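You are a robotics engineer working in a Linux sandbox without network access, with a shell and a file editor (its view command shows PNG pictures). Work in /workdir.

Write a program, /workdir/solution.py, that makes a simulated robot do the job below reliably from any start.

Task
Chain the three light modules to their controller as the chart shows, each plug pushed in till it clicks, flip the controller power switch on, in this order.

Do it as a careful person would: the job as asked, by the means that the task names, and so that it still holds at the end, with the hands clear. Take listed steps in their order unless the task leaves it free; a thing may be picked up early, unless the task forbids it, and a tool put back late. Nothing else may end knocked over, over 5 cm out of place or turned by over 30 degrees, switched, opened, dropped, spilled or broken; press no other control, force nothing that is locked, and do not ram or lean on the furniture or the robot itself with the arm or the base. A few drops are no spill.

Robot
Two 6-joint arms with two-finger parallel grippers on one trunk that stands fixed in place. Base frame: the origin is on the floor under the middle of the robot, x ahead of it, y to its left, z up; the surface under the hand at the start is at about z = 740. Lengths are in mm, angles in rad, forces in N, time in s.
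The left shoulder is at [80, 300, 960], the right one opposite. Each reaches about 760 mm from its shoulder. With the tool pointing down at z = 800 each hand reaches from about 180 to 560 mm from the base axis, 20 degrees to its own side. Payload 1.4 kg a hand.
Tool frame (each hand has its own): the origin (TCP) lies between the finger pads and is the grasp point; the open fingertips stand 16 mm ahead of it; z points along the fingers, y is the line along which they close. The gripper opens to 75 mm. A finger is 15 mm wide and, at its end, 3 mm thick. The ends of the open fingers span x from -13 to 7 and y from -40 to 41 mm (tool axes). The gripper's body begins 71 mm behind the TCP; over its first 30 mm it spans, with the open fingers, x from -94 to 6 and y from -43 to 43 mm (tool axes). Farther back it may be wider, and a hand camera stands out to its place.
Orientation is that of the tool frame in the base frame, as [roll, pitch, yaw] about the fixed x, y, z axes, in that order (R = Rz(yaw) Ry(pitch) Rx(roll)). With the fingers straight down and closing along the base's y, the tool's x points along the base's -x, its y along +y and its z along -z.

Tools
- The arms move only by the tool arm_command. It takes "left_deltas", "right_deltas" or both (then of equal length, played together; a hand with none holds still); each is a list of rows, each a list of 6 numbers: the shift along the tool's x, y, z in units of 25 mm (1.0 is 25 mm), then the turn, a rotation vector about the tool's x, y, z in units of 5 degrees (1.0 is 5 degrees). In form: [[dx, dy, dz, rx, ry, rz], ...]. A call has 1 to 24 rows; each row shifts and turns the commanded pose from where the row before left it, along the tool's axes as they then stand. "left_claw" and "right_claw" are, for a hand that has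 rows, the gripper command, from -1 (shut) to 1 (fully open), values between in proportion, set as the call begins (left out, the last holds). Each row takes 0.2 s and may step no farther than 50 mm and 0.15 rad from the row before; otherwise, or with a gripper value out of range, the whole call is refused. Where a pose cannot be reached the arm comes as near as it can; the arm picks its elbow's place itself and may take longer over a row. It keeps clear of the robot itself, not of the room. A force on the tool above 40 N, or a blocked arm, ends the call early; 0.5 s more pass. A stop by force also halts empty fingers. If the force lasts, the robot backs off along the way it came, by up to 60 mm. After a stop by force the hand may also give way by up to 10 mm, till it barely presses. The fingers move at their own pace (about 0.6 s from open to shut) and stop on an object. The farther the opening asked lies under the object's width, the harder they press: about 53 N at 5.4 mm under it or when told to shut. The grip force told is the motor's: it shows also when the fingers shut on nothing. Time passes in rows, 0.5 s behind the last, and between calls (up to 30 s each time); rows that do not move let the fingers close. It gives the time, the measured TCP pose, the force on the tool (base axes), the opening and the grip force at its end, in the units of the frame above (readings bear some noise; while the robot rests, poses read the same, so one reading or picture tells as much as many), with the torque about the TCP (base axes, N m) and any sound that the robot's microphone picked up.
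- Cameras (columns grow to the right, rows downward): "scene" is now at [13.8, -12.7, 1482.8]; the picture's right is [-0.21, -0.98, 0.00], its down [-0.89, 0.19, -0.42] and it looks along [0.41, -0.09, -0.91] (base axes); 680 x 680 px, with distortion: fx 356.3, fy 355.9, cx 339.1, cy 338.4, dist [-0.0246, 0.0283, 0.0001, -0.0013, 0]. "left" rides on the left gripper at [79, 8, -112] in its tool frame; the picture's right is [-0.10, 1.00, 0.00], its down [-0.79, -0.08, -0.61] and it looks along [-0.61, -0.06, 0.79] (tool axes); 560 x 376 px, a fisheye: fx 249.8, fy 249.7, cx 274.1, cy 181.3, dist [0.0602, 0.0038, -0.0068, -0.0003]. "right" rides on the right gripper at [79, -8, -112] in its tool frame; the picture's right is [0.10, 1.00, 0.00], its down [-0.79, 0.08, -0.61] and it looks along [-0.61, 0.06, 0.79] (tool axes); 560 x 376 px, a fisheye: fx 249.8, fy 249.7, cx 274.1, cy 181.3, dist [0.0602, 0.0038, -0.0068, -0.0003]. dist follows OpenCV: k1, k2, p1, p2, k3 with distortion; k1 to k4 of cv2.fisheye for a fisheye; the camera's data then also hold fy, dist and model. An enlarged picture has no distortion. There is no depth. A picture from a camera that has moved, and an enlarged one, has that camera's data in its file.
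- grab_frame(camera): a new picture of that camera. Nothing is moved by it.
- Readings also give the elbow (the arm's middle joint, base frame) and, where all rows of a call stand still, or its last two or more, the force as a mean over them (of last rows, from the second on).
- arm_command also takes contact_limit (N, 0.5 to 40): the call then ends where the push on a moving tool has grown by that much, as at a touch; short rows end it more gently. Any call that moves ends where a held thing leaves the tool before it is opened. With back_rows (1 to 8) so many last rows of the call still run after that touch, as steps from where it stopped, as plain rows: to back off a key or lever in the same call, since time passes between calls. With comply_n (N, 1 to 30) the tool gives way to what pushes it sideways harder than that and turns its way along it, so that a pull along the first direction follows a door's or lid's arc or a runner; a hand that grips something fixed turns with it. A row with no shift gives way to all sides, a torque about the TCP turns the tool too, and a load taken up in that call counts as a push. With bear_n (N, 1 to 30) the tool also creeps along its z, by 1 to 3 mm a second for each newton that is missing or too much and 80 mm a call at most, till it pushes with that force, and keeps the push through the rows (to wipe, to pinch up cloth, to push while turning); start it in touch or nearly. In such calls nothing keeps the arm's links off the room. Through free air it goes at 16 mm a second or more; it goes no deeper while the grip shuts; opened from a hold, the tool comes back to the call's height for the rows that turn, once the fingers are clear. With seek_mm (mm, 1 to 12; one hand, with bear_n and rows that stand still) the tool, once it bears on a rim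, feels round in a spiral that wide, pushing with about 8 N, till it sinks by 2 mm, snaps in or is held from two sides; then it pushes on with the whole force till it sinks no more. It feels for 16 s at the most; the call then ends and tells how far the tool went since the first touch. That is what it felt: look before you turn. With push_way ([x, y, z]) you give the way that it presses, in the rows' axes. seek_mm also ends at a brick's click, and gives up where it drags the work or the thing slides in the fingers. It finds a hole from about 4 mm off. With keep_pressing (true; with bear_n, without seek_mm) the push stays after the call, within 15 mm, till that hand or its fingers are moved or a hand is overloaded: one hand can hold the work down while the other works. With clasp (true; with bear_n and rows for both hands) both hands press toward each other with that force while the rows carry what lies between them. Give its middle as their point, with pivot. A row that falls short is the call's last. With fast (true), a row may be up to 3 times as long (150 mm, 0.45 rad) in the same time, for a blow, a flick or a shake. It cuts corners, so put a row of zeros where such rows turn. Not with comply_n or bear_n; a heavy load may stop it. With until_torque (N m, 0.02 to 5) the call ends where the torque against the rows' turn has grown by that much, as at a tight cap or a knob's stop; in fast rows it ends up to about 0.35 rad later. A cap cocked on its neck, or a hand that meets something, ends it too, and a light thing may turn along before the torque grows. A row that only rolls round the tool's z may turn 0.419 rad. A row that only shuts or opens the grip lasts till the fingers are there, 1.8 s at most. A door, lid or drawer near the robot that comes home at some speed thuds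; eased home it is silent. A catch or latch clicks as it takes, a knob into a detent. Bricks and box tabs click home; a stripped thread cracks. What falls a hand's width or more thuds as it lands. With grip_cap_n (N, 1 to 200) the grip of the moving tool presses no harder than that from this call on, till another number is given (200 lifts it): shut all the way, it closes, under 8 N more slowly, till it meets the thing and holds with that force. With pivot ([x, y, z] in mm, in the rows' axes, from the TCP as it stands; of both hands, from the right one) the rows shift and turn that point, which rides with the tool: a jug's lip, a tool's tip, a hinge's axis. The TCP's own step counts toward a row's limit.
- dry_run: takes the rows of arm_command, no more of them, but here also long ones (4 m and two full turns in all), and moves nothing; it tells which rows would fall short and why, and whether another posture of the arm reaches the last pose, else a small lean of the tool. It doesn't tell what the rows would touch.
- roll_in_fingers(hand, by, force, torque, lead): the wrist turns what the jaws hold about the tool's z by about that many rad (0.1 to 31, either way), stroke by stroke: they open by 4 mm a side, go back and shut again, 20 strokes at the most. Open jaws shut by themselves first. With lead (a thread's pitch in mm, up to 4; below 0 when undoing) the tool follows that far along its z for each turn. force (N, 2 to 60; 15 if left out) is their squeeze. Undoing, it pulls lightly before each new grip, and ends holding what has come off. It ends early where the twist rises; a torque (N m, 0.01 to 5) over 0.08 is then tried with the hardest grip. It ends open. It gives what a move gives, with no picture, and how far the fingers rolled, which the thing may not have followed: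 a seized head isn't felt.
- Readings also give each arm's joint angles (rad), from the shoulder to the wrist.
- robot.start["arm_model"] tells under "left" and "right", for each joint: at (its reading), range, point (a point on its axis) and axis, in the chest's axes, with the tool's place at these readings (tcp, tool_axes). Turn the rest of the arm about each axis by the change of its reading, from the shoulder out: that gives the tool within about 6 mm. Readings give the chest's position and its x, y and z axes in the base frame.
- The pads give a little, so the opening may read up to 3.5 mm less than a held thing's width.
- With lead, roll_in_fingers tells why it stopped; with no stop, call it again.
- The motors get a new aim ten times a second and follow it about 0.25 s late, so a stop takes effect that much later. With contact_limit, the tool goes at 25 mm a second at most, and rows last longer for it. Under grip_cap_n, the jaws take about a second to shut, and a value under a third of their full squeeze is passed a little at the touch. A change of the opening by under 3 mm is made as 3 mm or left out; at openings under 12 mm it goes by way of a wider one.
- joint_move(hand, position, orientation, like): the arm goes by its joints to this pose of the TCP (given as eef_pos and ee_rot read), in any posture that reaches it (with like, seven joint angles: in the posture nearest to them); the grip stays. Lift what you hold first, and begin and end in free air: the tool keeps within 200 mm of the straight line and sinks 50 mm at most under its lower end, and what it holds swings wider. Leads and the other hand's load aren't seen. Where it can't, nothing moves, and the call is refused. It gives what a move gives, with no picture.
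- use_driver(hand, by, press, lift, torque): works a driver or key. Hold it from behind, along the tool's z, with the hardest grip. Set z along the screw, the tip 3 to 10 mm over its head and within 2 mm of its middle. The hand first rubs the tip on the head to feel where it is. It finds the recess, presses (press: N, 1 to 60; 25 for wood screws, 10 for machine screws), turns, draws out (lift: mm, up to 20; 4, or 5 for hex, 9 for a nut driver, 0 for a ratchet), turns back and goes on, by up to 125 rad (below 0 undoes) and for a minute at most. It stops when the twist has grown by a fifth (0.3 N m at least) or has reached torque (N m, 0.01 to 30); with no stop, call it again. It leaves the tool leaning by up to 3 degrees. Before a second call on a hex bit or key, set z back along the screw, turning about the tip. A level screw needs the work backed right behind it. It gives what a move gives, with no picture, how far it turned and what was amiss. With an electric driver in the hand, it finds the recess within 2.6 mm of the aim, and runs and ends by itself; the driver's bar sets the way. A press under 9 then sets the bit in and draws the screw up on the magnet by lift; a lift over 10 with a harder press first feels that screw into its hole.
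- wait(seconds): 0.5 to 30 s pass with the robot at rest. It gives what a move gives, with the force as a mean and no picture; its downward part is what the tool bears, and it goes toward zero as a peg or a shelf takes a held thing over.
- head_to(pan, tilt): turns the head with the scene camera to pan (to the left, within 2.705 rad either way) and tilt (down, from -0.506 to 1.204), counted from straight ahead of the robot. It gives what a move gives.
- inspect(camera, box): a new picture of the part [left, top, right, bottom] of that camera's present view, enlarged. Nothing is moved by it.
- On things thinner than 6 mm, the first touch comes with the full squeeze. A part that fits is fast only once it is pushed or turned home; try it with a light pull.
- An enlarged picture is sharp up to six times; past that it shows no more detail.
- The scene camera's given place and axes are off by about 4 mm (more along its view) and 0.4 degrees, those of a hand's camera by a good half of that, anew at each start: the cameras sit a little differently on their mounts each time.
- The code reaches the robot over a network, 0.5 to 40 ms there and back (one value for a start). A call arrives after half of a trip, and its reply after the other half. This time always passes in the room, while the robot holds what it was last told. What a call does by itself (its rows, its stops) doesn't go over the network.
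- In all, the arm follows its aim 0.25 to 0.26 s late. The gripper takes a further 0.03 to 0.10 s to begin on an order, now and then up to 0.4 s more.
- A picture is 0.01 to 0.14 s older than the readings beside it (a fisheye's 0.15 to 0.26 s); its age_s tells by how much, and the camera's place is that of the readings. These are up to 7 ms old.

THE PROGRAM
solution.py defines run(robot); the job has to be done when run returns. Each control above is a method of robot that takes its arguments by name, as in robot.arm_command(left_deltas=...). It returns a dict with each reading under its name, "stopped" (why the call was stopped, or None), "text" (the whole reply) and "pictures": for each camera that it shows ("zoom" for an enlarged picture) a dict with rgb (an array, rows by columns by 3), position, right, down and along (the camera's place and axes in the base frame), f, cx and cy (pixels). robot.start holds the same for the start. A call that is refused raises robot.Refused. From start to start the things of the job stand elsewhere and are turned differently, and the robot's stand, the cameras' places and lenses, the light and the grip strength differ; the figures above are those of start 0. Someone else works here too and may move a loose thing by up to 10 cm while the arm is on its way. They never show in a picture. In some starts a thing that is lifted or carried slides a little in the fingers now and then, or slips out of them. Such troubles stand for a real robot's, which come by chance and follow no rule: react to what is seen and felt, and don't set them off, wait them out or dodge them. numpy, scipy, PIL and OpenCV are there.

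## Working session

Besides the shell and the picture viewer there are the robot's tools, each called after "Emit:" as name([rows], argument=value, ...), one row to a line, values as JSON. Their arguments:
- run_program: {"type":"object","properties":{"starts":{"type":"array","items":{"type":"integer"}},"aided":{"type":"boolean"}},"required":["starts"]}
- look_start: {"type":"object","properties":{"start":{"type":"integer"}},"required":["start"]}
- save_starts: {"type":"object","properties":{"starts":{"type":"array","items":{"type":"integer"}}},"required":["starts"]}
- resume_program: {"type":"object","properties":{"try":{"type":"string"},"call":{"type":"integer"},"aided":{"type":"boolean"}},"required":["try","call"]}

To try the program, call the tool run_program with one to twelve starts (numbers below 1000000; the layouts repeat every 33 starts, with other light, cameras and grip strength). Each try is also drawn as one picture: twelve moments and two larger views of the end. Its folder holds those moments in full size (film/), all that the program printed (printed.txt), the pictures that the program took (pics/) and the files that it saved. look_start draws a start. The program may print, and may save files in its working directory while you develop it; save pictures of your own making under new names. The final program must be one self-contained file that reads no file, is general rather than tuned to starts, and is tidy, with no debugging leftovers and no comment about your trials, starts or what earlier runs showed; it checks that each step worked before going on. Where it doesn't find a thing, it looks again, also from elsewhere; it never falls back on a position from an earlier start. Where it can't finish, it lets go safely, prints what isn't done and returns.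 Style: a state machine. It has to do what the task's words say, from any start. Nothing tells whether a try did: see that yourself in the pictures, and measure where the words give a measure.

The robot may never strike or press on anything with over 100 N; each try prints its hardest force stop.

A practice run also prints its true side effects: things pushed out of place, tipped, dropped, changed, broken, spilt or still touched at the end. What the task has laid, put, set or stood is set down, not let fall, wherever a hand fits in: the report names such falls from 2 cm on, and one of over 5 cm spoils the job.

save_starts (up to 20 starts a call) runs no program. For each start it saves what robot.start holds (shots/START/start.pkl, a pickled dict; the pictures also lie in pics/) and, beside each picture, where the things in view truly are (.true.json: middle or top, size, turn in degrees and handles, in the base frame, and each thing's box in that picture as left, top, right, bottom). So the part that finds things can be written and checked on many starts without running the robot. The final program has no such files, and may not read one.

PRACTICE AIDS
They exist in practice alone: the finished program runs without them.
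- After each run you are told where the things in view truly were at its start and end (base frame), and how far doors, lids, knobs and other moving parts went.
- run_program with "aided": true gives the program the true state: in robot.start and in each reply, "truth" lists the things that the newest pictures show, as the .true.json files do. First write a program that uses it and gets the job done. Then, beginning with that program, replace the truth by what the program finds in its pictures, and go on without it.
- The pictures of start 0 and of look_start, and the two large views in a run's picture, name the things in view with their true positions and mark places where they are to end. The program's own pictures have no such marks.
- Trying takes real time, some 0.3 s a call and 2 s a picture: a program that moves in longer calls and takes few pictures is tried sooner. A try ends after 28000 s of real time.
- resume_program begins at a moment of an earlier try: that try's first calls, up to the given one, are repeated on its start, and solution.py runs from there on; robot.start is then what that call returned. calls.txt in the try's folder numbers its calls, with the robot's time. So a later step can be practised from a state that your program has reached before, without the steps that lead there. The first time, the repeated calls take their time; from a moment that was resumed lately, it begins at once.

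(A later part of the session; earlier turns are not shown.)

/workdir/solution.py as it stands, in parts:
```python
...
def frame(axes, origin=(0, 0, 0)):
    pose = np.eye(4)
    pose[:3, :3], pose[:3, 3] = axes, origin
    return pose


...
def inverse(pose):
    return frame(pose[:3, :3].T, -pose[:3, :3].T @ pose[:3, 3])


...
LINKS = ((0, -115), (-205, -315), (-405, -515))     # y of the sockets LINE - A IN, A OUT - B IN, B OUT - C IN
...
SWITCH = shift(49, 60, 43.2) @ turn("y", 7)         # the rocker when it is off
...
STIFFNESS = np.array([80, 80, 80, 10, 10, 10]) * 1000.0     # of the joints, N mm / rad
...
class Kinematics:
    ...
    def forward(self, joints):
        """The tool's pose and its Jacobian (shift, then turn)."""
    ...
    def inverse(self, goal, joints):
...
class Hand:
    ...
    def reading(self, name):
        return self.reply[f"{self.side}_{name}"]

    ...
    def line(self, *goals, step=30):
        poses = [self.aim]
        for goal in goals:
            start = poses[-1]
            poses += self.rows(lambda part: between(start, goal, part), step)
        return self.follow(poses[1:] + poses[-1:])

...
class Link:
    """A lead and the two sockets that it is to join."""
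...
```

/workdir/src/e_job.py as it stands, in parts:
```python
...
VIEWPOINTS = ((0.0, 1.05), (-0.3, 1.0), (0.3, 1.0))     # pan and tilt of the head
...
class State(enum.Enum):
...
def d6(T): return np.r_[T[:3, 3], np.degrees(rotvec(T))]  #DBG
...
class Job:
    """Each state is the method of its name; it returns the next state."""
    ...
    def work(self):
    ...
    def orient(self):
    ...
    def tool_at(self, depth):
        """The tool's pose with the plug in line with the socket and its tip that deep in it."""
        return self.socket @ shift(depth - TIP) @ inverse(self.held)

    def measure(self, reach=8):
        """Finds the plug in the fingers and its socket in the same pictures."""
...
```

```bash
cd /workdir; cat src/e_job.py
```

```text
# ---------------------------------------------------------------- the job

VIEWPOINTS = ((0.0, 1.05), (-0.3, 1.0), (0.3, 1.0))     # pan and tilt of the head
PUSHES = (18, 25, 32, 38)
DOWN = np.array([0.0, 0.0, -1.0])
PLUG_OPENING = 34.0
CORD_OPENING = 24.0
MOST_SETBACKS = 3
MOST_CARRIES = 14


class State(enum.Enum):
    ORIENT = enum.auto()
    SURVEY = enum.auto()
    PINCH = enum.auto()
    CARRY = enum.auto()
    PICK = enum.auto()
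    ALIGN = enum.auto()
    PUSH = enum.auto()
    RELEASE = enum.auto()
    SWITCH = enum.auto()
    RECOVER = enum.auto()
    FINISH = enum.auto()


def require(condition, trouble):
    if not condition:
        raise Setback(trouble)


def d6(T): return np.r_[T[:3, 3], np.degrees(rotvec(T))]  #DBG
np.set_printoptions(precision=1, suppress=True, linewidth=200)  #DBG


class Job:
    """Each state is the method of its name; it returns the next state."""

    def __init__(self, robot):
        self.robot = robot
        self.hands = [Hand(robot, side) for side in ("left", "right")]
        self.viewpoints = itertools.cycle(VIEWPOINTS)
        self.scene = self.rail = self.bench = None
        self.links = []
        self.plan = self.hand = None    # the carry or pick under way, and its hand
        self.held = None                # the plug in the tool frame
        self.socket = None              # the socket's mouth, as the hand's camera sees it
        self.way_down = []              # poses that set down what the hand holds
        self.switched_on = False
        self.setbacks = self.carries = 0

    def say(self, *a):  #DBG
        h = self.hand  #DBG
        print('  ', *a, '' if h is None else '| #%d op%.1f %s %s' % (self.robot.calls, h.reading('opening'), (h.reply['stopped'] or '')[:55], ' '.join(l for l in h.reply['text'].splitlines() if l.startswith('heard'))))  #DBG

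    def work(self):
        state = State.ORIENT
        while state:
            try:
                print(state.name, self.robot.calls) if state.name in 'SURVEY SWITCH RECOVER' else 0  #DBG
                state = getattr(self, state.name.lower())()
            except (Setback, self.robot.Refused) as trouble:
                print(f"{state.name.lower()}: {trouble}")
                self.setbacks += 1
                state = None if state is State.FINISH else State.FINISH if state is State.RECOVER else State.RECOVER

    def park(self):
        for hand in self.hands:
            if not hand.parked:
                hand.swing(PARK)
                hand.parked = True

    def zoom(self, points):
        return Picture(self.robot.inspect(camera="scene", box=self.scene.box(points))["pictures"]["zoom"])

    def bench_pictures(self):
        return [self.zoom(cuboid((260, 640), (y - 210, y + 210), [BENCH_HEIGHT])) for y in (300, -80, -460)]

    def orient(self):
        self.park()
        pan, tilt = next(self.viewpoints)
        self.robot.head_to(pan=pan, tilt=tilt)
        self.scene = Picture(self.robot.grab_frame(camera="scene")["pictures"]["scene"])
        rail = find_rail(self.bench_pictures())
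        require(rail is not None, "the modules are not in view")
        self.rail, self.bench = rail, rail @ shift(z=BENCH_Z)
        if not self.links:
            colours = read_chart(self.zoom(apply(self.bench, cuboid((200, 350), (-560, -20), (0, 260)))))
            require(colours, "the chart cannot be read")
            self.links = [Link(colour, sockets) for colour, sockets in zip(colours, LINKS)]
        return State.SURVEY

    def survey(self):
        if not any(link.open for link in self.links):
            return State.SWITCH
        self.park()
        planner = Planner(self.hands, self.bench, self.links, self.bench_pictures())
        TOPS.append(planner.leads[self.links[0]].view.rgb[::-1, ::-1].copy()); cv2.putText(TOPS[-1], str(self.robot.calls), (5, 30), 0, 1, (0, 0, 0), 2); cv2.imwrite('top.png', np.vstack(TOPS)[..., ::-1])  #DBG
        print('  ', [(l.colour[0], np.round(planner.plugs(l)).astype(int).tolist()) for l in self.links if l.open])  #DBG
        self.plan = planner.next_pick() or (planner.next_carry() if self.carries < MOST_CARRIES else None)
        require(self.plan, "no lead can be taken as they lie")
        self.hand = self.plan.hand
        return State.PICK if isinstance(self.plan, Pick) else State.PINCH

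    def pinch(self):
        hand, carry = self.hand, self.plan
        hold, colour = carry.hold, carry.link.colour
        print('  ', colour, hand.side, 'at', hold.point, 'facing %d hang %d lean %d bank %d cost %d ->' % (wrap(hold.facing), hold.hang, carry.lean, carry.bank, carry.cost), carry.spot.tips, carry.spot.facing)  #DBG
        hand.swing(hand.arm.posture(shift(z=110) @ carry.grasp), opening=CORD_OPENING)
        require(hand.approach(shift(z=40) @ carry.grasp, DOWN), "the hand did not get above the cord")
        plane = self.bench @ shift(z=CORD_RADIUS)
        move, share = find_cord(hand.look(apply(plane, [*hold.point, 0]), 70), colour, hold.line, plane, 25)
        require(share > 0.5, "the cord is not where it was")
        across = direction(hold.facing)
        grasp = shift(*plane[:3, :2] @ across * (move @ across)) @ carry.grasp
        hand.line(shift(z=20) @ grasp @ hand.lag, shift(z=-12) @ grasp @ hand.lag, step=8)
        z0 = d6(inverse(grasp) @ hand.pose)[:3]  #DBG
        hand.set_opening(0)
        self.say('cord', move, round(share, 2), 'down', z0)  #DBG
        self.way_down = [shift(z=10) @ grasp]
        require(hand.line(shift(z=45) @ grasp, step=10) and self.holds_cord(), "the fingers missed the cord")
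        return State.CARRY

    def holds_cord(self):
        """Whether the cord shows at the fingertips, as wide as it is from that near."""
        hand = self.hand
        tips = apply(hand.pose, [0, 0, 14])
        picture = hand.look(tips, 30)
        width = 2 * CORD_RADIUS * picture.scale(tips)
        mask = colour_mask(picture.rgb, self.plan.link.colour).astype(np.uint8)
        wide = cv2.morphologyEx(mask, cv2.MORPH_OPEN, disc(int(0.8 * width)))
        self.say('cord gap %.1f' % (gap(picture.project([tips]), np.argwhere(wide)[:, ::-1]) / width))  #DBG
        return gap(picture.project([tips]), np.argwhere(wide)[:, ::-1]) < 3 * width

    def carry(self):
        hand, carry = self.hand, self.plan
        self.carries += 1
        self.way_down = carry.lift[::-1] + self.way_down
        require(hand.line(*carry.lift, step=15), "the lift was stopped")
        self.zoom(hand.pose[:3, 3] + cuboid((-130, 130), (-130, 130), (-230, 0)))  #DBG
        self.way_down = carry.lay
        require(hand.line(*carry.transit, step=20), "the carry was stopped")
        require(self.holds_cord(), "the cord slipped out of the fingers")
        self.way_down = carry.lay[-1:]
        require(hand.line(*carry.lay, step=14), "the laying down was stopped")
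        self.let_go(CORD_OPENING)
        return State.SURVEY

    def let_go(self, opening):
        hand = self.hand
        hand.set_opening(opening)
        self.way_down = []
        back = hand.aim @ shift(z=-35)
        hand.line(back, shift(z=70) @ back, step=15)

    def pick(self):
        hand, colour, plug = self.hand, self.plan.link.colour, self.plan.plug
        print('  ', colour, hand.side, 'to', self.plan.socket)  #DBG
        hand.swing(hand.arm.posture(shift(z=100) @ plug @ PLUG_GRASP), opening=PLUG_OPENING)
        for height, reach in ((50, 25), (15, 12)):
            require(hand.approach(shift(z=height) @ plug @ PLUG_GRASP, DOWN), "the hand did not get above the plug")
            plug, share = PLUG.fit(hand.look(plug[:3, 3], 20 + reach), colour, plug, reach)
            self.say('plug', d6(inverse(self.plan.plug) @ plug), round(share, 2)) if height < 20 or share < .8 else 0  #DBG
            require(share > 0.45, "the plug is not where it was")
        for _ in range(3):
            hand.approach(plug @ PLUG_GRASP, DOWN, 15)
            plug, share = PLUG.fit(hand.look(plug[:3, 3], 35), colour, plug, 10)
            miss = apply(inverse(plug), hand.pose[:3, 3]) - PLUG_GRASP[:3, 3]
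            self.say('miss', miss, round(share, 2))  #DBG
            if (abs(miss) < (3, 4, 3)).all():
                break
        hand.set_opening(0)
        require(12 < hand.reading("opening") < 18, "the fingers did not close on the plug's sides")
        self.held = inverse(hand.pose) @ plug
        self.held[1, 3] = 0
        self.socket = self.rail @ shift(y=self.plan.socket)
        lifted = shift(*self.rail[:3, :3] @ [min(0, -30 - self.tip()[0, 3]), 0, 22]) @ hand.aim
        self.way_down = [self.tool_at(-40), lifted, shift(z=-18) @ lifted]
        require(hand.line(lifted, step=10), "the lift was stopped")
        hand.lag = np.eye(4)
        require(hand.approach(self.tool_at(-30), self.socket[:3, 0]), "the plug did not get before its socket")
        self.measure(25)
        return State.ALIGN

    def tip(self):
        """The plug's tip in the socket's frame."""
        return inverse(self.socket) @ self.hand.pose @ self.held @ shift(TIP)

    def tool_at(self, depth):
        """The tool's pose with the plug in line with the socket and its tip that deep in it."""
        return self.socket @ shift(depth - TIP) @ inverse(self.held)

    def measure(self, reach=8):
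        """Finds the plug in the fingers and its socket in the same pictures."""
        hand, y = self.hand, self.plan.socket
        require(hand.reading("opening") > 10, "the plug slipped out of the fingers")
        close = hand.look(apply(hand.pose @ self.held, [8, 0, 0]), 35)
        plug, share = PLUG.fit(close, self.plan.link.colour, hand.pose @ self.held, 8, (0.1, 5))
        s1 = share  #DBG
        require(share > 0.35, "the plug is not seen in the fingers")
        self.held = inverse(hand.pose) @ plug
        rail = self.socket @ shift(y=-y)
        seated = [rail @ shift(HOME_DEPTH - TIP, other) for link in self.links for other in link.sockets if other not in link.open]
        hiding = [apply(pose, solid) for pose in seated + [plug] for solid in PLUG.solids]
        hiding += [apply(hand.pose @ shift(y=self.held[1, 3]), solid) for solid in hand.fingers()]
        wide = hand.look_at(apply(rail, cuboid([0], (y - 135, y + 135) if y else (-220, 30), (-20, 30))))
        rail, share = fit_rail([wide, close], rail, self.socket[:3, 3], (0.06, 10), reach, hiding)
        require(share > 0.45, "the socket is not in view")
        self.socket = rail @ shift(y=y)
        self.say('tip', d6(self.tip()), '%.2f %.2f' % (s1, share), 'H', d6(inverse(self.held) @ frame(PLUG_GRASP[:3, :3].T))[:5] if reach > 8 or self.tip()[0, 3] > 5 else '')  #DBG

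    def align(self):
        hand = self.hand
        for _ in range(12):
            tip = self.tip()
            depth, off, askew = tip[0, 3], abs(tip[1:3, 3]).max(), np.degrees(norm(rotvec(tip)))
            if depth > -0.8 and off < 1.7:
                return State.PUSH
            if depth > -8 and off < 1.3 and askew < 3:
                hand.line(self.tool_at(5) @ hand.lag, step=3)
            else:
                hand.approach(self.tool_at(-4 if depth > -15 and off < 6 else -10), self.socket[:3, 0])
            self.measure()
        raise Setback("the plug did not find its socket")

    def push(self):
        hand = self.hand
        for force in PUSHES:
            hand.press(self.tool_at(9), self.socket[:3, 3], self.socket[:3, 0], force)
            clicked = hand.heard_click()
            self.measure()
            depth = self.tip()[0, 3]
            if clicked and depth > HOME_DEPTH - 3:
                self.plan.link.open.remove(self.plan.socket)
                return State.RELEASE
            if depth < 1.5:
                hand.approach(self.tool_at(-10), self.socket[:3, 0])
                self.measure()
                return State.ALIGN
        raise Setback("the plug does not click")

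    def release(self):
        self.hand.line(self.hand.pose, step=5)
        self.let_go(PLUG_OPENING)
        return State.SURVEY

    def switch(self):
        self.park()
        rocker = self.rail @ SWITCH
        self.hand = hand = min(self.hands, key=lambda hand: norm(hand.arm.points[0] - rocker[:3, 3]))

        def fingertip(height, ahead, lean):
            point = apply(rocker, [ahead - 11, 0, 2.5 + height])
            return frame(self.rail[:3, :3], point) @ tool(0, lean) @ shift(-6, 0, -16)

        lean = next((lean for lean in (20, 28, 36) if hand.arm.reaches([fingertip(height, 0, lean) for height in (0, 100)])), 44)
        hand.swing(hand.arm.posture(fingertip(100, 0, lean)), opening=0)
        for ahead, force in ((0, 10), (0, 18), (-3, 28), (3, 28), (0, 38)):
            for height, reach in ((35, 25), (12, 10)):
                require(hand.approach(fingertip(height, ahead, lean), DOWN), "the hand did not get above the switch")
                rocker, share = ROCKER.fit(hand.look(rocker[:3, 3], 25 + reach), "red", rocker, reach, (0.05, 10))
                self.say('rocker', lean, d6(inverse(self.rail @ SWITCH) @ rocker), round(share, 2))  #DBG
                require(share > 0.4, "the switch is not in view")
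            hand.line(fingertip(-4, ahead, lean) @ hand.lag, step=4)
            clicked = hand.heard_click()
            self.say('touch'); hand.look(rocker[:3, 3], 35)  #DBG
            if not clicked:
                hand.press(hand.pose, apply(hand.pose, [6, 0, 16]), DOWN, force)
                clicked = hand.heard_click()
                self.say('press', force); hand.look(rocker[:3, 3], 35)  #DBG
            hand.line(shift(z=40) @ hand.aim, step=10)
            hand.look(rocker[:3, 3], 70)  #DBG
            if clicked:
                self.switched_on = True
                hand.line(shift(z=60) @ hand.aim)
                self.park()  #DBG
                self.bench_pictures()  #DBG
                return State.FINISH
        raise Setback("the switch does not flip")

    def recover(self):
        """Sets down what the hand may hold, and takes the hand away."""
        if self.hand and not self.hand.parked:
            if self.way_down:
                self.hand.line(*self.way_down, step=12)
            self.let_go(PLUG_OPENING)
        return State.SURVEY if self.setbacks < MOST_SETBACKS else State.FINISH

    def finish(self):
        for link in self.links:
            if link.open:
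                print(f"Not done: {len(link.open)} of the {link.colour} lead's plugs.")
        if not self.switched_on:
            print("Not done: the controller is not switched on.")
        return None


TOPS = []  #DBG
class Counter:  #DBG
    def __init__(s, r): s.r, s.calls, s.start, s.Refused = r, 0, r.start, r.Refused  #DBG
    def __getattr__(s, n):  #DBG
        def f(**k):  #DBG
            s.calls += 1  #DBG
            return getattr(s.r, n)(**k)  #DBG
        return f  #DBG
def run(robot):
    robot = Counter(robot)  #DBG
    try: Job(robot).work()  #DBG
    except Exception: import traceback; print('CRASH', traceback.format_exc())  #DBG
    return print(' ' * 3000)  #DBG
    Job(robot).work()
```

```bash
cd /workdir; ls runs | tail -8; cat runs/020_start0/printed.txt | sed 's/ *$//' | tail -75
```

```text
017_start30
018_start0
018_start19
018_start30
019_start19
020_start0
020_start19
020_start30
   [('y', [[-65, -682, -10], [-70, -746, 14]]), ('r', [[-171, -14, 60], [-82, -59, 62]])]
   red right at [-196.9 -161.5] facing 60 hang 190 lean 12 bank 0 cost 0 -> [ -25. -460.] 0
   cord [0. 2.] 1.0 down [-3.3  1.5 -0.7] | #135 op2.7
   cord gap 0.6 | #137 op2.7
   cord gap 0.8 | #141 op2.7
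SURVEY 145
   [('y', [[-65, -682, -10], [-70, -746, 14]]), ('r', [[-57, -416, -6], [-62, -509, 2]])]
   red right to -405
   plug [-7.3  4.  -1.1  1.8  1.8  1.5] 0.99 | #154 op33.6
   miss [-1.1  2.7 -0.7] 0.97 | #156 op33.6
   tip [-20.9  -0.8   8.3  -1.1  -4.1  -1.5] 0.65 0.85 H [-9.7 -1.4 10.1 -0.3 -0. ] | #161 op15.0
   tip [-9.4  0.6 -0.6 -0.4 -0.1  0. ] 0.63 0.89 H  | #164 op15.0
   tip [-4.7  0.   1.  -0.1 -0.2 -0. ] 0.62 0.87 H  | #167 op15.0
   tip [ 3.1 -0.1 -0.  -0.2  0.2  0.2] 0.64 0.87 H  | #170 op15.0
   tip [ 8.7  0.1 -0.   0.4 -0.8 -0.3] 0.65 0.86 H [-9.8 -1.2 10.1 -0.3  0.1] | #173 op15.0
   tip [11.2  0.4  0.1  0.4 -1.1 -0.3] 0.64 0.84 H [-9.8 -1.2 10.3 -0.3 -0. ] | #176 op15.0 stopped in row 10 (right hand): the arm was blocked; th
   tip [13.8 -0.2 -0.4  0.3  2.7 -0.1] 0.65 0.89 H [-10.2  -1.2  10.7  -0.2  -4.7] | #179 op15.0 stopped in row 10 (right hand): the arm was blocked; th heard: snap
SURVEY 182
   [('y', [[-65, -682, -10], [-70, -746, 14]]), ('r', [[-58, -510, -10]])]
   red right to -515
   plug [-6.9  3.6 -2.2  1.7  1.5  1.3] 0.99 | #191 op34.0
   miss [-0.5  2.8 -1. ] 0.99 | #193 op34.0
   tip [-20.3   0.1   7.   -0.8  -4.2   1.9] 0.51 0.87 H [-12.8  -1.2  10.1  -0.9   1.3] | #198 op15.0
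   tip [-9.6 -0.7  0.6 -0.8 -0.3 -1.1] 0.58 0.88 H  | #201 op15.0
   tip [-6.   0.7  0.7 -0.2  0.8 -1. ] 0.55 0.89 H  | #204 op15.0
   tip [ 3.5  2.2 -2.8  0.6  0.2  1.8] 0.50 0.89 H  | #207 op15.0
   tip [-1.8 -1.7 -0.3 -0.3 -0.3 -1.3] 0.56 0.87 H  | #210 op15.0
   tip [-5.9 -1.  -0.8 -0.7  0.7 -0.8] 0.58 0.87 H  | #213 op15.0
   tip [ 4.3  1.4 -0.3  0.7  0.1  2. ] 0.51 0.89 H  | #216 op15.0
   tip [10.   1.  -0.4  0.2 -0.9 -1.8] 0.57 0.81 H [-13.3  -1.1  10.2  -0.4   1.2] | #219 op15.0
   tip [ 9.9  0.5 -0.3  0.4 -0.5 -0.7] 0.56 0.90 H [-13.4  -1.4  10.1  -0.4   1. ] | #222 op15.0 stopped in row 10 (right hand): the arm was blocked; th
   tip [11.6  1.5 -0.8  0.6  3.7  1. ] 0.54 0.89 H [-14.2  -1.   10.4  -1.   -4.4] | #225 op15.0 stopped in row 9 (right hand): the arm was blocked; the
   tip [ 8.7  1.5 -0.8  1.4  5.6 -0.2] 0.46 0.88 H [-12.   -0.9   9.7  -1.4  -8.6] | #228 op15.0 stopped in row 9 (right hand): the arm was blocked; the
push: the plug does not click
RECOVER 228
SURVEY 231
   [('y', [[-65, -682, -10], [-70, -746, 14]]), ('r', [])]
   yellow right at [-209.2 -699.2] facing -29 hang 205 lean 12 bank 60 cost 40 -> [-25.  -57.5] 0
   cord [ 3. -1.] 0.91 down [ 0.4 -1.1  0.5] | #241 op2.9
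   cord gap 0.3 | #243 op3.1
   cord gap 0.5 | #248 op2.9
SURVEY 252
   [('y', [[-121, 42, 28], [-67, -75, 18]]), ('r', [])]
   yellow left to -115
   plug [ -1.1 -10.7   5.1  -4.   -0.9   2.9] 0.99 | #262 op34.2
   miss [ 0.2 -1.9  0.9] 0.98 | #264 op34.2
   tip [-36.5   6.7  -5.8   2.9   2.2  -1.8] 0.84 0.85 H [-9.  -0.4 11.   0.3 -0.5] | #269 op15.3
   tip [-11.5   1.8  -0.3   0.1  -0.1   0.1] 0.83 0.87 H  | #272 op15.1
   tip [-4.7  0.1 -0.2  0.  -0.4  0.2] 0.84 0.87 H  | #275 op15.1
   tip [ 2.   0.   0.   0.4  1.2 -0.4] 0.84 0.83 H  | #278 op15.1
   tip [ 7.9  0.8 -0.1  0.  -0.3 -0. ] 0.83 0.80 H [-8.5 -0.3 10.9  0.2 -0.8] | #281 op15.1
   tip [12.9  0.2  0.3 -0.2 -1.3  0.5] 0.81 0.82 H [-8.4 -0.3 11.   0.1 -0.8] | #284 op15.1  heard: snap
SURVEY 287
   [('y', [[-117, 41, 44]]), ('r', [])]
   yellow left to 0
   plug [-1.9 -6.5  3.4 -4.  -0.1  3.8] 0.94 | #297 op34.2
   miss [ 0.3 -2.3  1.1] 0.94 | #299 op34.2
   tip [-37.4   2.2  -7.2   2.9   2.4  -1.9] 0.80 0.78 H [-10.   -0.   11.   -0.4   0. ] | #304 op15.0
   tip [-10.9   1.8  -1.2   0.1  -0.5   0.1] 0.74 0.92 H  | #307 op15.0
   tip [-4.4 -0.9  1.8 -0.2 -0.1 -0.1] 0.82 0.91 H  | #310 op15.0
   tip [-2.2  0.5  1.  -0.  -0.   0. ] 0.73 0.90 H  | #313 op15.0
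   tip [ 3.1  0.1 -0.2 -0.   0.2  0.1] 0.81 0.89 H  | #316 op15.0
   tip [10.2  0.3 -0.2 -0.3 -0.8  0.3] 0.81 0.90 H [-9.8  0.2 11.5 -0.3  0. ] | #319 op15.0
   tip [13.7  0.3 -0.1 -0.3 -0.9  0.4] 0.82 0.89 H [-9.8 -0.3 11.2 -0.3 -0.1] | #322 op15.0  heard: snap
SURVEY 325
   [('r', [])]
survey: no lead can be taken as they lie
RECOVER 329
SURVEY 329
   [('r', [])]
survey: no lead can be taken as they lie
RECOVER 332
Not done: 1 of the red lead's plugs.
Not done: the controller is not switched on.
```

```bash
cd /workdir; grep -A40 SWITCH runs/020_start19/printed.txt | sed 's/ *$//'; grep -A40 SWITCH runs/020_start30/printed.txt | sed 's/ *$//'; grep -h "H \[" runs/020_start19/printed.txt runs/020_start30/printed.txt | cut -c1-170; cat dev/pic.py dev/lib.py
```

```text
SWITCH 317
   rocker 20 [ 2.8 -1.2 -4.9  2.3  1.2 -2. ] 0.99 | #321 op0.0
   rocker 20 [ 3.1 -2.8 -5.3  2.2  1.3 -2.2] 1.0 | #323 op0.0
   touch | #324 op0.0
   press 10 | #326 op0.0  heard: click

SWITCH 303
   rocker 28 [ 0.7  7.8 -7.9 -0.2  4.   1.1] 1.0 | #307 op0.0
   rocker 28 [ 3.2 10.5 -8.1 -0.2  4.   1.4] 0.95 | #309 op0.0
   touch | #310 op0.0  heard: click

   tip [-34.3   1.    8.7  -2.6   0.1   2.7] 0.68 0.93 H [-9.5 -0.2  8.8  0.1 -0.3] | #67 op15.2  
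   tip [ 9.7  0.9  0.3 -0.6 -0.2  0.5] 0.78 0.75 H [-9.1 -0.7  8.6 -0.  -0.2] | #79 op15.2  
   tip [ 9.3  0.3 -0.1 -0.3  0.3  0.2] 0.80 0.82 H [-9.  -0.5  8.4 -0.1 -0.2] | #82 op15.2  
   tip [12.9  0.4  0.2 -0.9  0.3  0.1] 0.77 0.80 H [-9.1 -0.4  8.7 -0.2 -0.3] | #85 op15.2 stopped in row 11 (left hand): the arm was blocked; the heard: snap
   tip [-27.5   3.1  11.2  -1.5  -4.2   3.3] 0.79 0.87 H [-8.5 -0.1  9.3 -0.3 -0.1] | #104 op15.2  
   tip [ 8.8 -0.4 -0.   0.  -1.5 -0.1] 0.74 0.91 H [-7.9 -0.2  9.6  0.  -0.2] | #116 op15.2  
   tip [ 8.6 -0.4 -0.1  0.3 -0.9 -0.3] 0.76 0.91 H [-8.  -0.2  9.4 -0.1 -0.3] | #119 op15.2 stopped in row 10 (left hand): the arm was blocked; the 
   tip [14.5 -0.3 -0.1 -1.1 -1.  -0.3] 0.81 0.82 H [-8.1 -0.4  9.5 -0.1 -1.3] | #122 op15.2 stopped in row 10 (left hand): the arm was blocked; the heard: snap
   tip [-37.    9.4   9.6   3.   -2.5  -2.4] 0.68 0.77 H [-11.5  -0.2   9.7  -0.2  -0.1] | #161 op15.2  
   tip [ 8.2 -0.1  0.3  0.2 -1.6 -0.2] 0.70 0.83 H [-11.    0.1   9.8  -0.    0.8] | #173 op15.2  
   tip [11.2  0.2  0.1  0.2 -1.2 -0.3] 0.69 0.86 H [-11.4   0.1   9.7  -0.1   0.8] | #176 op15.2  
   tip [13.4 -0.5 -0.2  0.8  0.2  0. ] 0.68 0.87 H [-10.9  -0.   10.    0.    0.6] | #179 op15.2 stopped in row 11 (right hand): the arm was blocked; th heard: snap
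   tip [-27.2   8.2  18.3   3.   -6.1  -4.4] 0.72 0.82 H [-11.1   0.1   9.8  -0.5  -0. ] | #198 op15.2  
   tip [ 8.5  0.2 -0.  -0.4 -0.9 -0.3] 0.77 0.89 H [-11.5   0.3  10.1  -0.4  -0.4] | #207 op15.2  
   tip [ 8.4  0.1  0.1 -0.3 -0.9 -0.2] 0.70 0.84 H [-11.2  -0.2   9.9  -0.3  -0.4] | #210 op15.2 stopped in row 10 (right hand): the arm was blocked; th 
   tip [13.5  0.  -0.1  0.8  1.4  0.2] 0.74 0.83 H [-11.6  -0.5   9.8  -0.2  -3.4] | #213 op15.2 stopped in row 10 (right hand): the arm was blocked; th heard: snap
   tip [-26.8   6.4  20.5   2.   -4.6  -1.9] 0.73 0.82 H [-10.9  -0.1  10.6  -0.4   0.2] | #251 op15.2  
   tip [ 8.3  0.2  0.  -0.1 -0.2 -0.3] 0.72 0.85 H [-10.8   0.1  10.5  -0.4   0.1] | #263 op15.2  
   tip [ 8.9  0.2  0.1 -0.6 -0.1 -0.1] 0.74 0.86 H [-10.8   0.5  10.5  -0.5   0.1] | #266 op15.2 stopped in row 10 (right hand): the arm was blocked; th 
   tip [10.1  1.2  0.4  0.3  1.1  0.4] 0.76 0.81 H [-11.1  -0.   10.5  -0.6  -2.1] | #269 op15.2 stopped in row 9 (right hand): the arm was blocked; the 
   tip [13.2  0.8 -0.   0.7  1.2 -0. ] 0.75 0.83 H [-11.    0.4  10.3  -0.9  -3.8] | #272 op15.2 stopped in row 9 (right hand): the arm was blocked; the heard: snap
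   tip [-23.4  -1.   18.4   0.9  -5.3  -2.2] 0.83 0.82 H [-7.6  0.1 10.4  0.  -0.3] | #293 op15.2  
   tip [ 8.   0.1 -0.1  0.  -0.5 -0.5] 0.82 0.85 H [-7.3 -0.1 10.  -0.  -0.2] | #308 op15.2  
   tip [10.2  0.   0.   0.1 -0.7 -0.7] 0.85 0.85 H [-7.5  0.1 10.3 -0.1 -0.3] | #311 op15.2 stopped in row 10 (right hand): the arm was blocked; th 
   tip [12.9  0.1  0.1 -0.2  0.9 -0.2] 0.83 0.83 H [-7.7  0.2 10.2 -0.2 -2.7] | #314 op15.2 stopped in row 10 (right hand): the arm was blocked; th heard: snap
   tip [-32.6  -6.1  -0.1  -4.9   0.    1.1] 0.83 0.90 H [-8.7  1.8 10.5  1.5 -0.4] | #42 op15.3  
   tip [ 8.5 -0.2  0.1  0.7 -0.1  0.1] 0.79 0.86 H [-8.7  1.8 10.7  0.8 -0.2] | #54 op15.1  
   tip [13.1  0.2 -0.   1.1 -0.3 -0.2] 0.81 0.84 H [-8.9  2.  10.5  0.5 -0.4] | #57 op15.1  heard: snap
   tip [-34.9 -11.5  15.2  -1.5  -4.   -0.8] 0.82 0.83 H [-7.2 -0.8 12.5 -0.5 -0.3] | #78 op15.1  
   tip [ 8.9  0.4 -0.2 -0.1 -0.3  0.1] 0.80 0.92 H [-7.4 -1.3 12.4 -0.5  0.1] | #105 op15.1  
   tip [ 9.6  0.3 -0.2 -0.2 -0.4 -0. ] 0.80 0.92 H [-7.4 -1.2 12.7 -0.4  0. ] | #108 op15.1  
   tip [17.4 -0.1 -0.6 -1.2 -0.9 -0.2] 0.79 0.78 H [-7.6 -0.8 12.8 -0.6 -0.1] | #111 op15.1 stopped in row 10 (left hand): the arm was blocked; the heard: snap
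   tip [-33.   -7.6  -5.8  -3.2   0.6   0.4] 0.79 0.85 H [-10.9   1.6  10.9   0.1   0.2] | #150 op15.0  
   tip [ 8.7 -0.1  0.   0.2  0.1 -0.1] 0.79 0.86 H [-10.3   2.   10.5   0.1   0. ] | #162 op15.0  
   tip [ 9.   0.  -0.1  0.2  0.2 -0.1] 0.78 0.86 H [-10.2   1.9  10.5   0.1   0. ] | #165 op15.0  
   tip [13.2 -0.3 -0.1  1.5  0.1  0.2] 0.79 0.87 H [-10.6   1.9  10.6  -0.   -0. ] | #168 op15.0 stopped in row 10 (right hand): the arm was blocked; th heard: snap
   tip [-28.2  -5.6   2.4  -3.5  -1.8  -1.6] 0.79 0.84 H [-9.2  1.7  9.5  0.2  0.1] | #187 op15.1  
   tip [ 8.3 -0.2  0.  -0.1 -0.7 -0.1] 0.79 0.85 H [-8.7  2.3  9.3  0.3 -0.1] | #199 op15.1  
   tip [ 6.2 -0.1 -0.  -0.4  0.2  0.1] 0.78 0.85 H [-8.7  1.9  9.2  0.2 -0.1] | #202 op15.1 stopped in row 10 (right hand): the arm was blocked; th 
   tip [11.8  0.2  1.   0.2 -0.3  0.3] 0.81 0.81 H [-9.1  1.9  9.3  0.1 -2.4] | #205 op15.0 stopped in row 9 (right hand): the arm was blocked; the heard: snap
   tip [-26.7   1.2   0.4  -1.3  -1.2   1. ] 0.78 0.91 H [-10.3   1.8   9.3  -0.1   0.4] | #245 op15.1  
   tip [ 8.5 -0.2 -0.  -0.1 -0.  -0.7] 0.76 0.87 H [-10.1   2.    9.2   0.    0.3] | #257 op15.1  
   tip [ 8.5 -0.1  0.  -0.3  0.5 -0.6] 0.77 0.88 H [-10.1   2.    9.2  -0.    0.2] | #260 op15.1 stopped in row 10 (right hand): the arm was blocked; th 
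   tip [13.3  0.3  0.1 -1.7  0.8 -0.6] 0.75 0.83 H [-10.2   2.1   9.2  -0.1  -1. ] | #263 op15.0 stopped in row 10 (right hand): the arm was blocked; th heard: snap
   tip [-29.2   1.8   3.8  -0.7  -1.1   2.4] 0.82 0.86 H [-7.9  2.   9.3  0.   0.2] | #282 op15.0  
   tip [ 8.1 -0.2  0.   0.2 -0.6 -0. ] 0.82 0.84 H [-7.9  2.2  9.4  0.   0.1] | #294 op15.0  
   tip [ 7.2  0.2 -0.1  0.4  0.1 -0. ] 0.81 0.84 H [-7.9  1.7  9.2  0.1  0.1] | #297 op15.0 stopped in row 10 (right hand): the arm was blocked; th 
   tip [12.1 -0.8  0.8 -0.1 -0.2 -0.3] 0.84 0.80 H [-8.3  1.7  9.3 -0.2 -1.7] | #300 op15.1 stopped in row 9 (right hand): the arm was blocked; the heard: snap
"""python3 dev/pic.py run cols scale call... -> v/m.png"""
import sys,glob,os
def files(run):
    calls=[int(l.split()[0]) for l in open(run+'/calls.txt') if 'inspect' in l]
    fs=sorted(glob.glob(run+'/pics/*_zoom.png'),key=lambda f:int(os.path.basename(f).split('_')[0]))
    return dict(zip(calls[len(calls)-len(fs):],fs))
if __name__=='__main__':
    from mont import mont
    run='/workdir/runs/'+sys.argv[1]; F=files(run)
    mont([F[int(c)] for c in sys.argv[4:]],'/workdir/v/m.png',int(sys.argv[2]),float(sys.argv[3]))
import glob,pickle,time,json,sys,os
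for f in sorted(glob.glob('/workdir/src/[a-z]_*.py')): exec(compile(open(f).read(),f,'exec'))
np.set_printoptions(precision=1,suppress=True,linewidth=200)
def load(path):
    d=json.load(open(path[:-4]+'.json')); d['rgb']=cv2.imread(path)[...,::-1].copy(); return Picture(d)
```

```bash
cd /workdir; sed -n '214,230p' runs/020_start0/calls.txt | cut -c1-260; cd dev; python3 pic.py 020_start0 3 0.8 215 218 221 224 227 178; ls /workdir/runs/020_start0
```

```text
214 271.9 s arm_command
215 272.0 s inspect
216 272.1 s inspect
217 275.5 s arm_command
218 275.5 s inspect
219 275.6 s inspect
220 278.2 s arm_command
221 278.2 s inspect
222 278.3 s inspect
223 280.6 s arm_command
224 280.7 s inspect
225 280.8 s inspect
226 283.1 s arm_command
227 283.1 s inspect
228 283.2 s inspect
229 284.8 s arm_command
230 286.1 s arm_command
calls.txt
film
film.png
pics
printed.txt
solution.py
top.png
```

View /workdir/v/m.png

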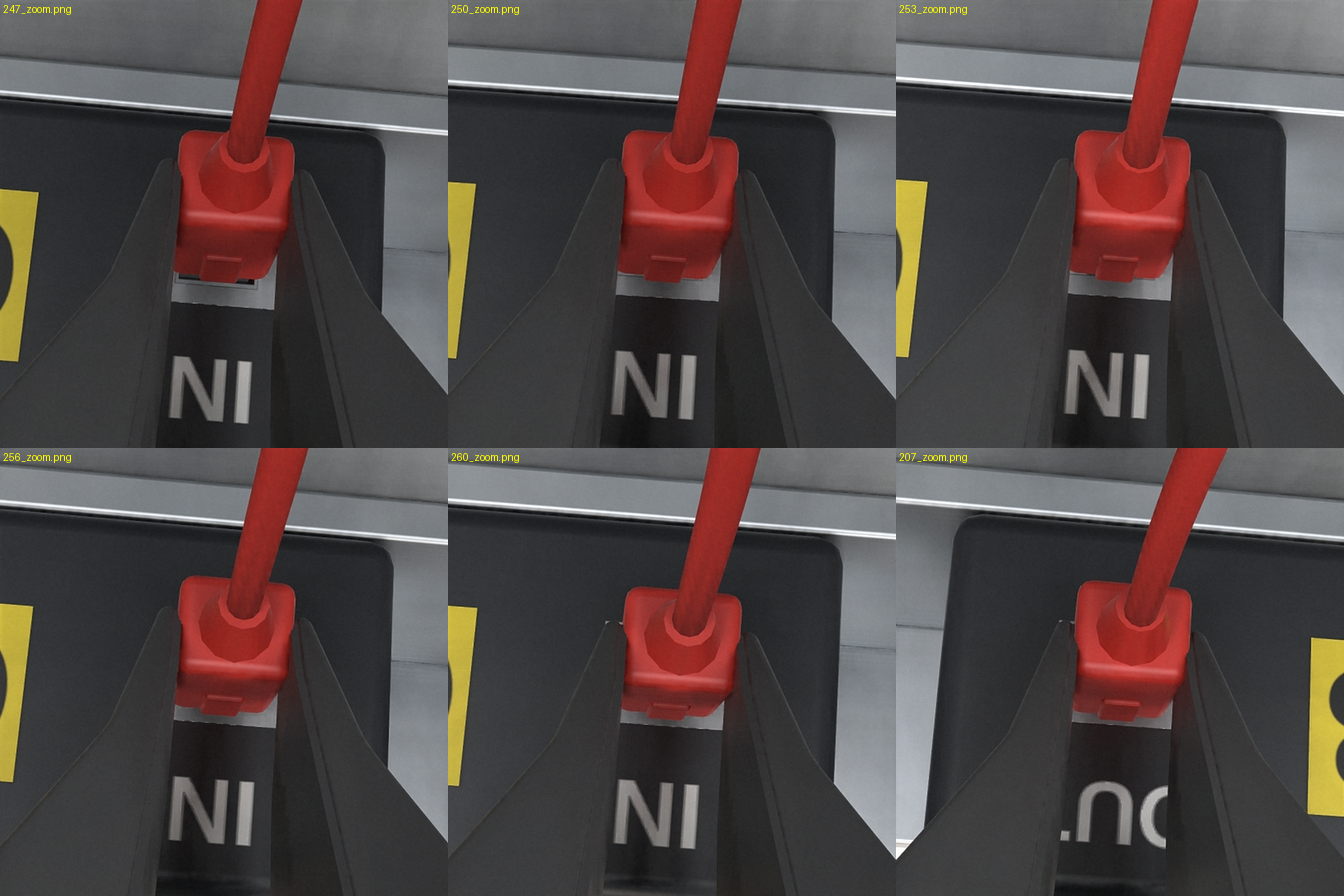

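```bash
cd /workdir; cat dev/model.py | cut -c1-1500; tail -45 runs/019_start19/solution.py | cut -c1-200; ls runs/020_start0/pics | tail -5; ls runs/020_start0/pics | grep -v zoom | grep png | head -50 | tr '\n' ' '
```

```text
MODEL={'left': {'at': [0.0014, 0.46426, 0.0, 1.63118, 1.03585, 1.56364, -0.00681], 'range': [[-2.58309, 3.01942], [-1.53589, 2.05949], [0.0, 0.0], [0.03491, 3.05433], [-1.53589, 1.53589], [0.03491, 3.10669], [-2.05949, 2.05949]], 'point': [[60.0, 300.0, -40.9], [80.0, 299.9, 0.0], [80.0, 299.9, 0.0], [198.2, 299.8, 236.1], [440.3, 299.4, 165.3], [480.6, 299.4, 91.7], [441.4, 299.2, 56.0]], 'axis': [[0.0, 0.0, -1.0], [0.0015, 1.0, 0.0], [0.0, 0.0, 0.0], [0.0015, 1.0, 0.0], [0.0015, 1.0, 0.0], [0.9999, -0.0015, 0.0103], [-0.0103, 0.0072, 0.9999]], 'slides': [0.0, 0.0, 0.0, 0.0, 0.0, 0.0, 0.0], 'tcp': [398.8, 298.6, -75.5], 'tool_axes': [[-0.9999, 0.0083, -0.0104], [0.0084, 0.9999, -0.0072], [0.0103, -0.0072, -0.9999]]}, 'right': {'at': [0.00524, 0.46897, 0.0, 1.63328, 1.0568, 1.57813, -0.00524], 'range': [[-2.58309, 3.01942], [-1.53589, 2.05949], [0.0, 0.0], [0.03491, 3.05433], [-1.53589, 1.53589], [0.03491, 3.10669], [-2.05949, 2.05949]], 'point': [[60.0, -300.0, -40.9], [80.0, -299.9, 0.0], [80.0, -299.9, 0.0], [199.3, -299.2, 235.5], [440.9, -297.9, 163.0], [479.1, -297.8, 88.4], [439.0, -298.2, 53.8]], 'axis': [[0.0, 0.0, 1.0], [-0.0053, 1.0, 0.0], [0.0, 0.0, 0.0], [-0.0053, 1.0, 0.0], [-0.0053, 1.0, 0.0], [-0.9998, -0.0053, 0.0175], [-0.0175, -0.0074, -0.9998]], 'slides': [0.0, 0.0, 0.0, 0.0, 0.0, 0.0, 0.0], 'tcp': [392.7, -299.7, -76.4], 'tool_axes': [[-0.9998, -0.0106, 0.0176], [-0.0107, 0.9999, -0.0073], [-0.0175, -0.0074, -0.9998]]}}
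class Counter:  #DBG
    def __init__(s, r): s.r, s.calls, s.start, s.Refused = r, 0, r.start, r.Refused  #DBG
    def __getattr__(s, n):  #DBG
        def f(**k):  #DBG
            s.calls += 1  #DBG
            return getattr(s.r, n)(**k)  #DBG
        return f  #DBG
def run(robot):
    robot = Counter(robot)  #DBG
    try: Job(robot).work()  #DBG
    except Exception: import traceback; print('CRASH', traceback.format_exc())  #DBG
    return print(' ' * 3000)  #DBG
    Job(robot).work()
import pickle
def run(robot):
    robot=Counter(robot); L,R=[Hand(robot,s) for s in ('left','right')]; LOG=[]
    sw=[t for t in robot.start['truth'] if 'switch' in t['name']][0]['centre']; rail=shift(sw[0]-49,sw[1]-60,776)
    def log(h,p,tag): LOG.append(dict(call=robot.calls,tag=tag,pose=h.pose,op=h.reading('opening'))); pickle.dump((rail,LOG),open('log.pkl','wb'))
    R.swing(PARK)
    for y in (0,-160):
        L.line(rail@shift(-80,y,-10)@PLUG_GRASP,opening=75)
        log(L,L.look_at(apply(rail,cuboid([0],(-220,30),(-20,30)))),'wide'); log(L,L.look(apply(rail,[0,y,10]),45 if y==0 else 75),'close')
    L.line(rail@shift(-80,-160,80)@PLUG_GRASP,opening=0)
    S=apply(rail,SWITCH)
    for lean in (20,38):
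        for up in (60,25):
            L.line(shift(*S)@shift(-9,0,4+up)@tool(0,lean)@shift(-6.5,0,-16),step=15); log(L,L.look(S,30),'sw')
    L.line(rail@shift(-80,0,100)@PLUG_GRASP,opening=15); L.swing(PARK)
    # repeatability
    G=rail@shift(-27-25,-205,0)@PLUG_GRASP
    R.swing(R.arm.posture(shift(z=100)@G),opening=15); R.line(shift(-20)@G)
    band=np.array([6,17,12,10,9,10])/1000
    rng=np.random.default_rng(0)
    for mode in ('line','joint','joint3','dither'):
        out=[]
        for i in range(7):
            g=shift(*rng.uniform(-3,3,3))@G; q=R.arm.inverse(g,R.joints); fk=lambda q:R.arm.forward(q)[0]
            if mode=='line': R.line(shift(-20)@g,g,step=5)
            elif mode.startswith('joint'):
                d=q-R.arm.inverse(shift(-15)@g,q); d=np.sign(d)*np.maximum(abs(d),3*band)
                R.line(fk(q-d),fk(q-d),g,step=5 if mode=='joint' else 2)
            else: R.follow([fk(q+band*a) for a in (-2,-2,1.7,1.7,-1.4,-1.4,1.2,1.2,-1,-1,.8,.8,-.6,-.6,0,0)])
            out.append(d6(inverse(shift(*g[:3,3]))@R.pose@frame(g[:3,:3].T)))
        print(mode,'mean',np.mean(out,0),'std',np.std(out,0)); print(np.array(out)[:,:3].T)
    print(' '*3000)
369_zoom.png
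370_zoom.json
370_zoom.png
372_zoom.json
372_zoom.png
000_left.png 000_right.png 000_scene.png 005_scene.png 
```

```bash
cd /workdir; python3 - <<'E'
s=open('src/e_job.py').read()
i=s.index('TOPS = []  #DBG')
s=s[:i]+'def run(robot):\n    Job(robot).work()\n'
s=s.replace('''    def work(self):
        state = State.ORIENT
        while state:
            try:
                print(state.name, self.robot.calls) if state.name in 'SURVEY SWITCH RECOVER' else 0  #DBG
''','''    def work(self):
        state = State.ORIENT
        state = getattr(self, 'resumed', state)  #DBG
        while state:
            try:
                dump(self, state)  #DBG
''')
open('src/e_job.py','w').write(s)
E
cat > dev/tail.py <<'E'


TOPS = []
import pickle, zlib, io, base64
class Counter:
    def __init__(s, r): s.r, s.calls, s.start, s.Refused = r, 0, r.start, r.Refused
    def __getattr__(s, n):
        def f(**k):
            s.calls += 1
            return getattr(s.r, n)(**k)
        return f
def flat(o, memo):
    """objects -> plain data"""
    if isinstance(o, Counter): return ('@robot',)
    if isinstance(o, np.ndarray) and o.dtype == np.uint8 and o.size > 9999: return ('@img', o.shape)
    if isinstance(o, State): return ('@state', o.name)
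    if isinstance(o, itertools.cycle): return ('@cycle',)
    if type(o).__name__ in globals() and hasattr(o, '__dict__'):
        if id(o) in memo: return ('@ref', id(o))
        memo[id(o)] = 1
        return ('@obj', id(o), type(o).__name__, flat(o.__dict__, memo))
    if isinstance(o, dict): return ('@dict', [(flat(k, memo), flat(v, memo)) for k, v in o.items() if k != 'truth'])
    if isinstance(o, list): return [flat(v, memo) for v in o]
    if isinstance(o, tuple): return ('@tuple', [flat(v, memo) for v in o])
    return o
def unflat(o, memo):
    if isinstance(o, list): return [unflat(v, memo) for v in o]
    if not isinstance(o, tuple): return o
    k = o[0]
    if k == '@robot': return memo['robot']
    if k == '@img': return np.zeros(o[1], np.uint8)
    if k == '@state': return State[o[1]]
    if k == '@cycle': return itertools.cycle(VIEWPOINTS)
    if k == '@ref': return memo[o[1]]
    if k == '@dict': return {unflat(a, memo): unflat(b, memo) for a, b in o[1]}
    if k == '@tuple': return tuple(unflat(o[1], memo))
    memo[o[1]] = x = object.__new__(globals()[o[2]]); x.__dict__.update(unflat(o[3], memo)); return x
def dump(job, state):
    if state.name in 'SURVEY SWITCH RECOVER ORIENT': print(state.name, job.robot.calls)
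    open('st_%03d_%s.pkl' % (job.robot.calls, state.name), 'wb').write(zlib.compress(pickle.dumps(flat([job, state], {}))))
RESUME = None
def experiment(job): job.work()
def run(robot):
    robot = Counter(robot)
    try:
        if RESUME:
            robot.calls = RESUME[0]
            job, state = unflat(pickle.loads(zlib.decompress(base64.b64decode(RESUME[1]))), {'robot': robot}); job.resumed = state
        else: job = Job(robot)
        experiment(job)
    except Exception:
        import traceback; print('CRASH', traceback.format_exc())
    print(' ' * 3000)
E
cat > mk <<'E'
#!/bin/bash
# ./mk = debug build; ./mk final; ./mk exp FILE; ./mk resume RUN CALL [FILE]
cd /workdir
if [ "$1" = final ]; then cat src/*.py | grep -v '#DBG$' > /tmp/s.py; python3 dev/tidy.py /tmp/s.py > solution.py
else cat src/*.py dev/tail.py > solution.py
  if [ "$1" = exp ]; then cat $2 >> solution.py; fi
  if [ "$1" = resume ]; then f=$(ls -t runs/$2/st_$(printf %03d $3)_*.pkl | head -1); echo $f; echo "RESUME = ($3, '$(base64 -w0 $f)')" >> solution.py; [ -n "$4" ] && cat $4 >> solution.py; fi
fi
python3 -c "import ast;ast.parse(open('solution.py').read())" && wc -l solution.py
E
cat > dev/x1.py <<'E'
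def experiment(job):
    job.orient()
    job.links=[Link('blue',LINKS[2])]
    state=State.SURVEY
    while state is not State.PUSH:
        dump(job,state); state=getattr(job,state.name.lower())()
    dump(job,state)
    hand=job.hand; np.set_printoptions(precision=2)
    pose=job.tool_at(9); point,way=job.socket[:3,3],job.socket[:3,0]
    offset = hand.pose @ inverse(hand.arm.forward(hand.joints)[0])
    joints = hand.arm.inverse(inverse(offset) @ pose, hand.joints)
    J=hand.arm.forward(joints)[1]
    lead = J.T @ np.r_[way, np.cross(point - pose[:3, 3], way)] / STIFFNESS
    print('q0',joints,'lead/10N',lead*10)
    for f in (0,4,8,11,14,17,20):
        q=joints+f*lead
        hand.line(offset@hand.arm.forward(q)[0],step=6)
        print(f,'dq',(hand.joints-joints)*1000,'lag',(q-hand.joints)*1000,'F',hand.reading('force'),'tool',d6(hand.pose@frame(pose[:3,:3].T))[3:], hand.pose[:3,3]-pose[:3,3])
        job.measure()
        print('     sock',d6(job.socket))
        if hand.reply['stopped']: break
E
./mk exp dev/x1.py
```

```text
1267 solution.py
```

Emit:
run_program(starts=[0], aided=true)

```text
start 0: the program ran to its end; ended at 78 s after 67 calls; force stops 0; side effects: wj blue lead a is still touched; picture: runs/021_start0/film.png
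truly, at the start (base frame, mm): yellow patch lead middle [371.0, -136.0, 743.0]; yellow plug middle [326.0, -40.0, 747.0], turned -3.0 degrees; yellow plug middle [426.0, -45.0, 747.0], turned -3.0 degrees; blue patch lead middle [409.0, -346.0, 743.0]; blue plug middle [426.0, -451.0, 747.0], turned 161.0 degrees; blue plug middle [331.0, -418.0, 747.0], turned 161.0 degrees; red patch lead middle [336.0, 43.0, 743.0]; red plug middle [335.0, 149.0, 747.0], turned -27.0 degrees; red plug middle [423.0, 103.0, 747.0], turned -27.0 degrees; controller power switch middle [555.0, 220.0, 819.0], turned to -7.0 degrees (shut -7.0, open 7.0); wiring chart middle [758.0, -177.0, 873.0], turned -87.0 degrees
truly, at the end (base frame, mm): yellow patch lead middle [371.0, -136.0, 743.0]; yellow plug middle [326.0, -40.0, 747.0], turned -3.0 degrees; yellow plug middle [426.0, -45.0, 747.0], turned -3.0 degrees; blue patch lead middle [371.0, -282.0, 753.0]; blue plug middle [486.0, -245.0, 776.0], turned -90.0 degrees; blue plug middle [432.0, -365.0, 747.0], turned -108.0 degrees; red patch lead middle [336.0, 43.0, 743.0]; red plug middle [335.0, 149.0, 747.0], turned -27.0 degrees; red plug middle [423.0, 103.0, 747.0], turned -27.0 degrees; controller power switch middle [555.0, 220.0, 819.0], turned to -7.0 degrees (shut -7.0, open 7.0); wiring chart middle [758.0, -177.0, 873.0], turned -87.0 degrees
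truly, parts that move: controller power switch turns from -7 (shut) to 7 (open) degrees: -7 at the start, -7 to -7 on the way, -7 at the end
```

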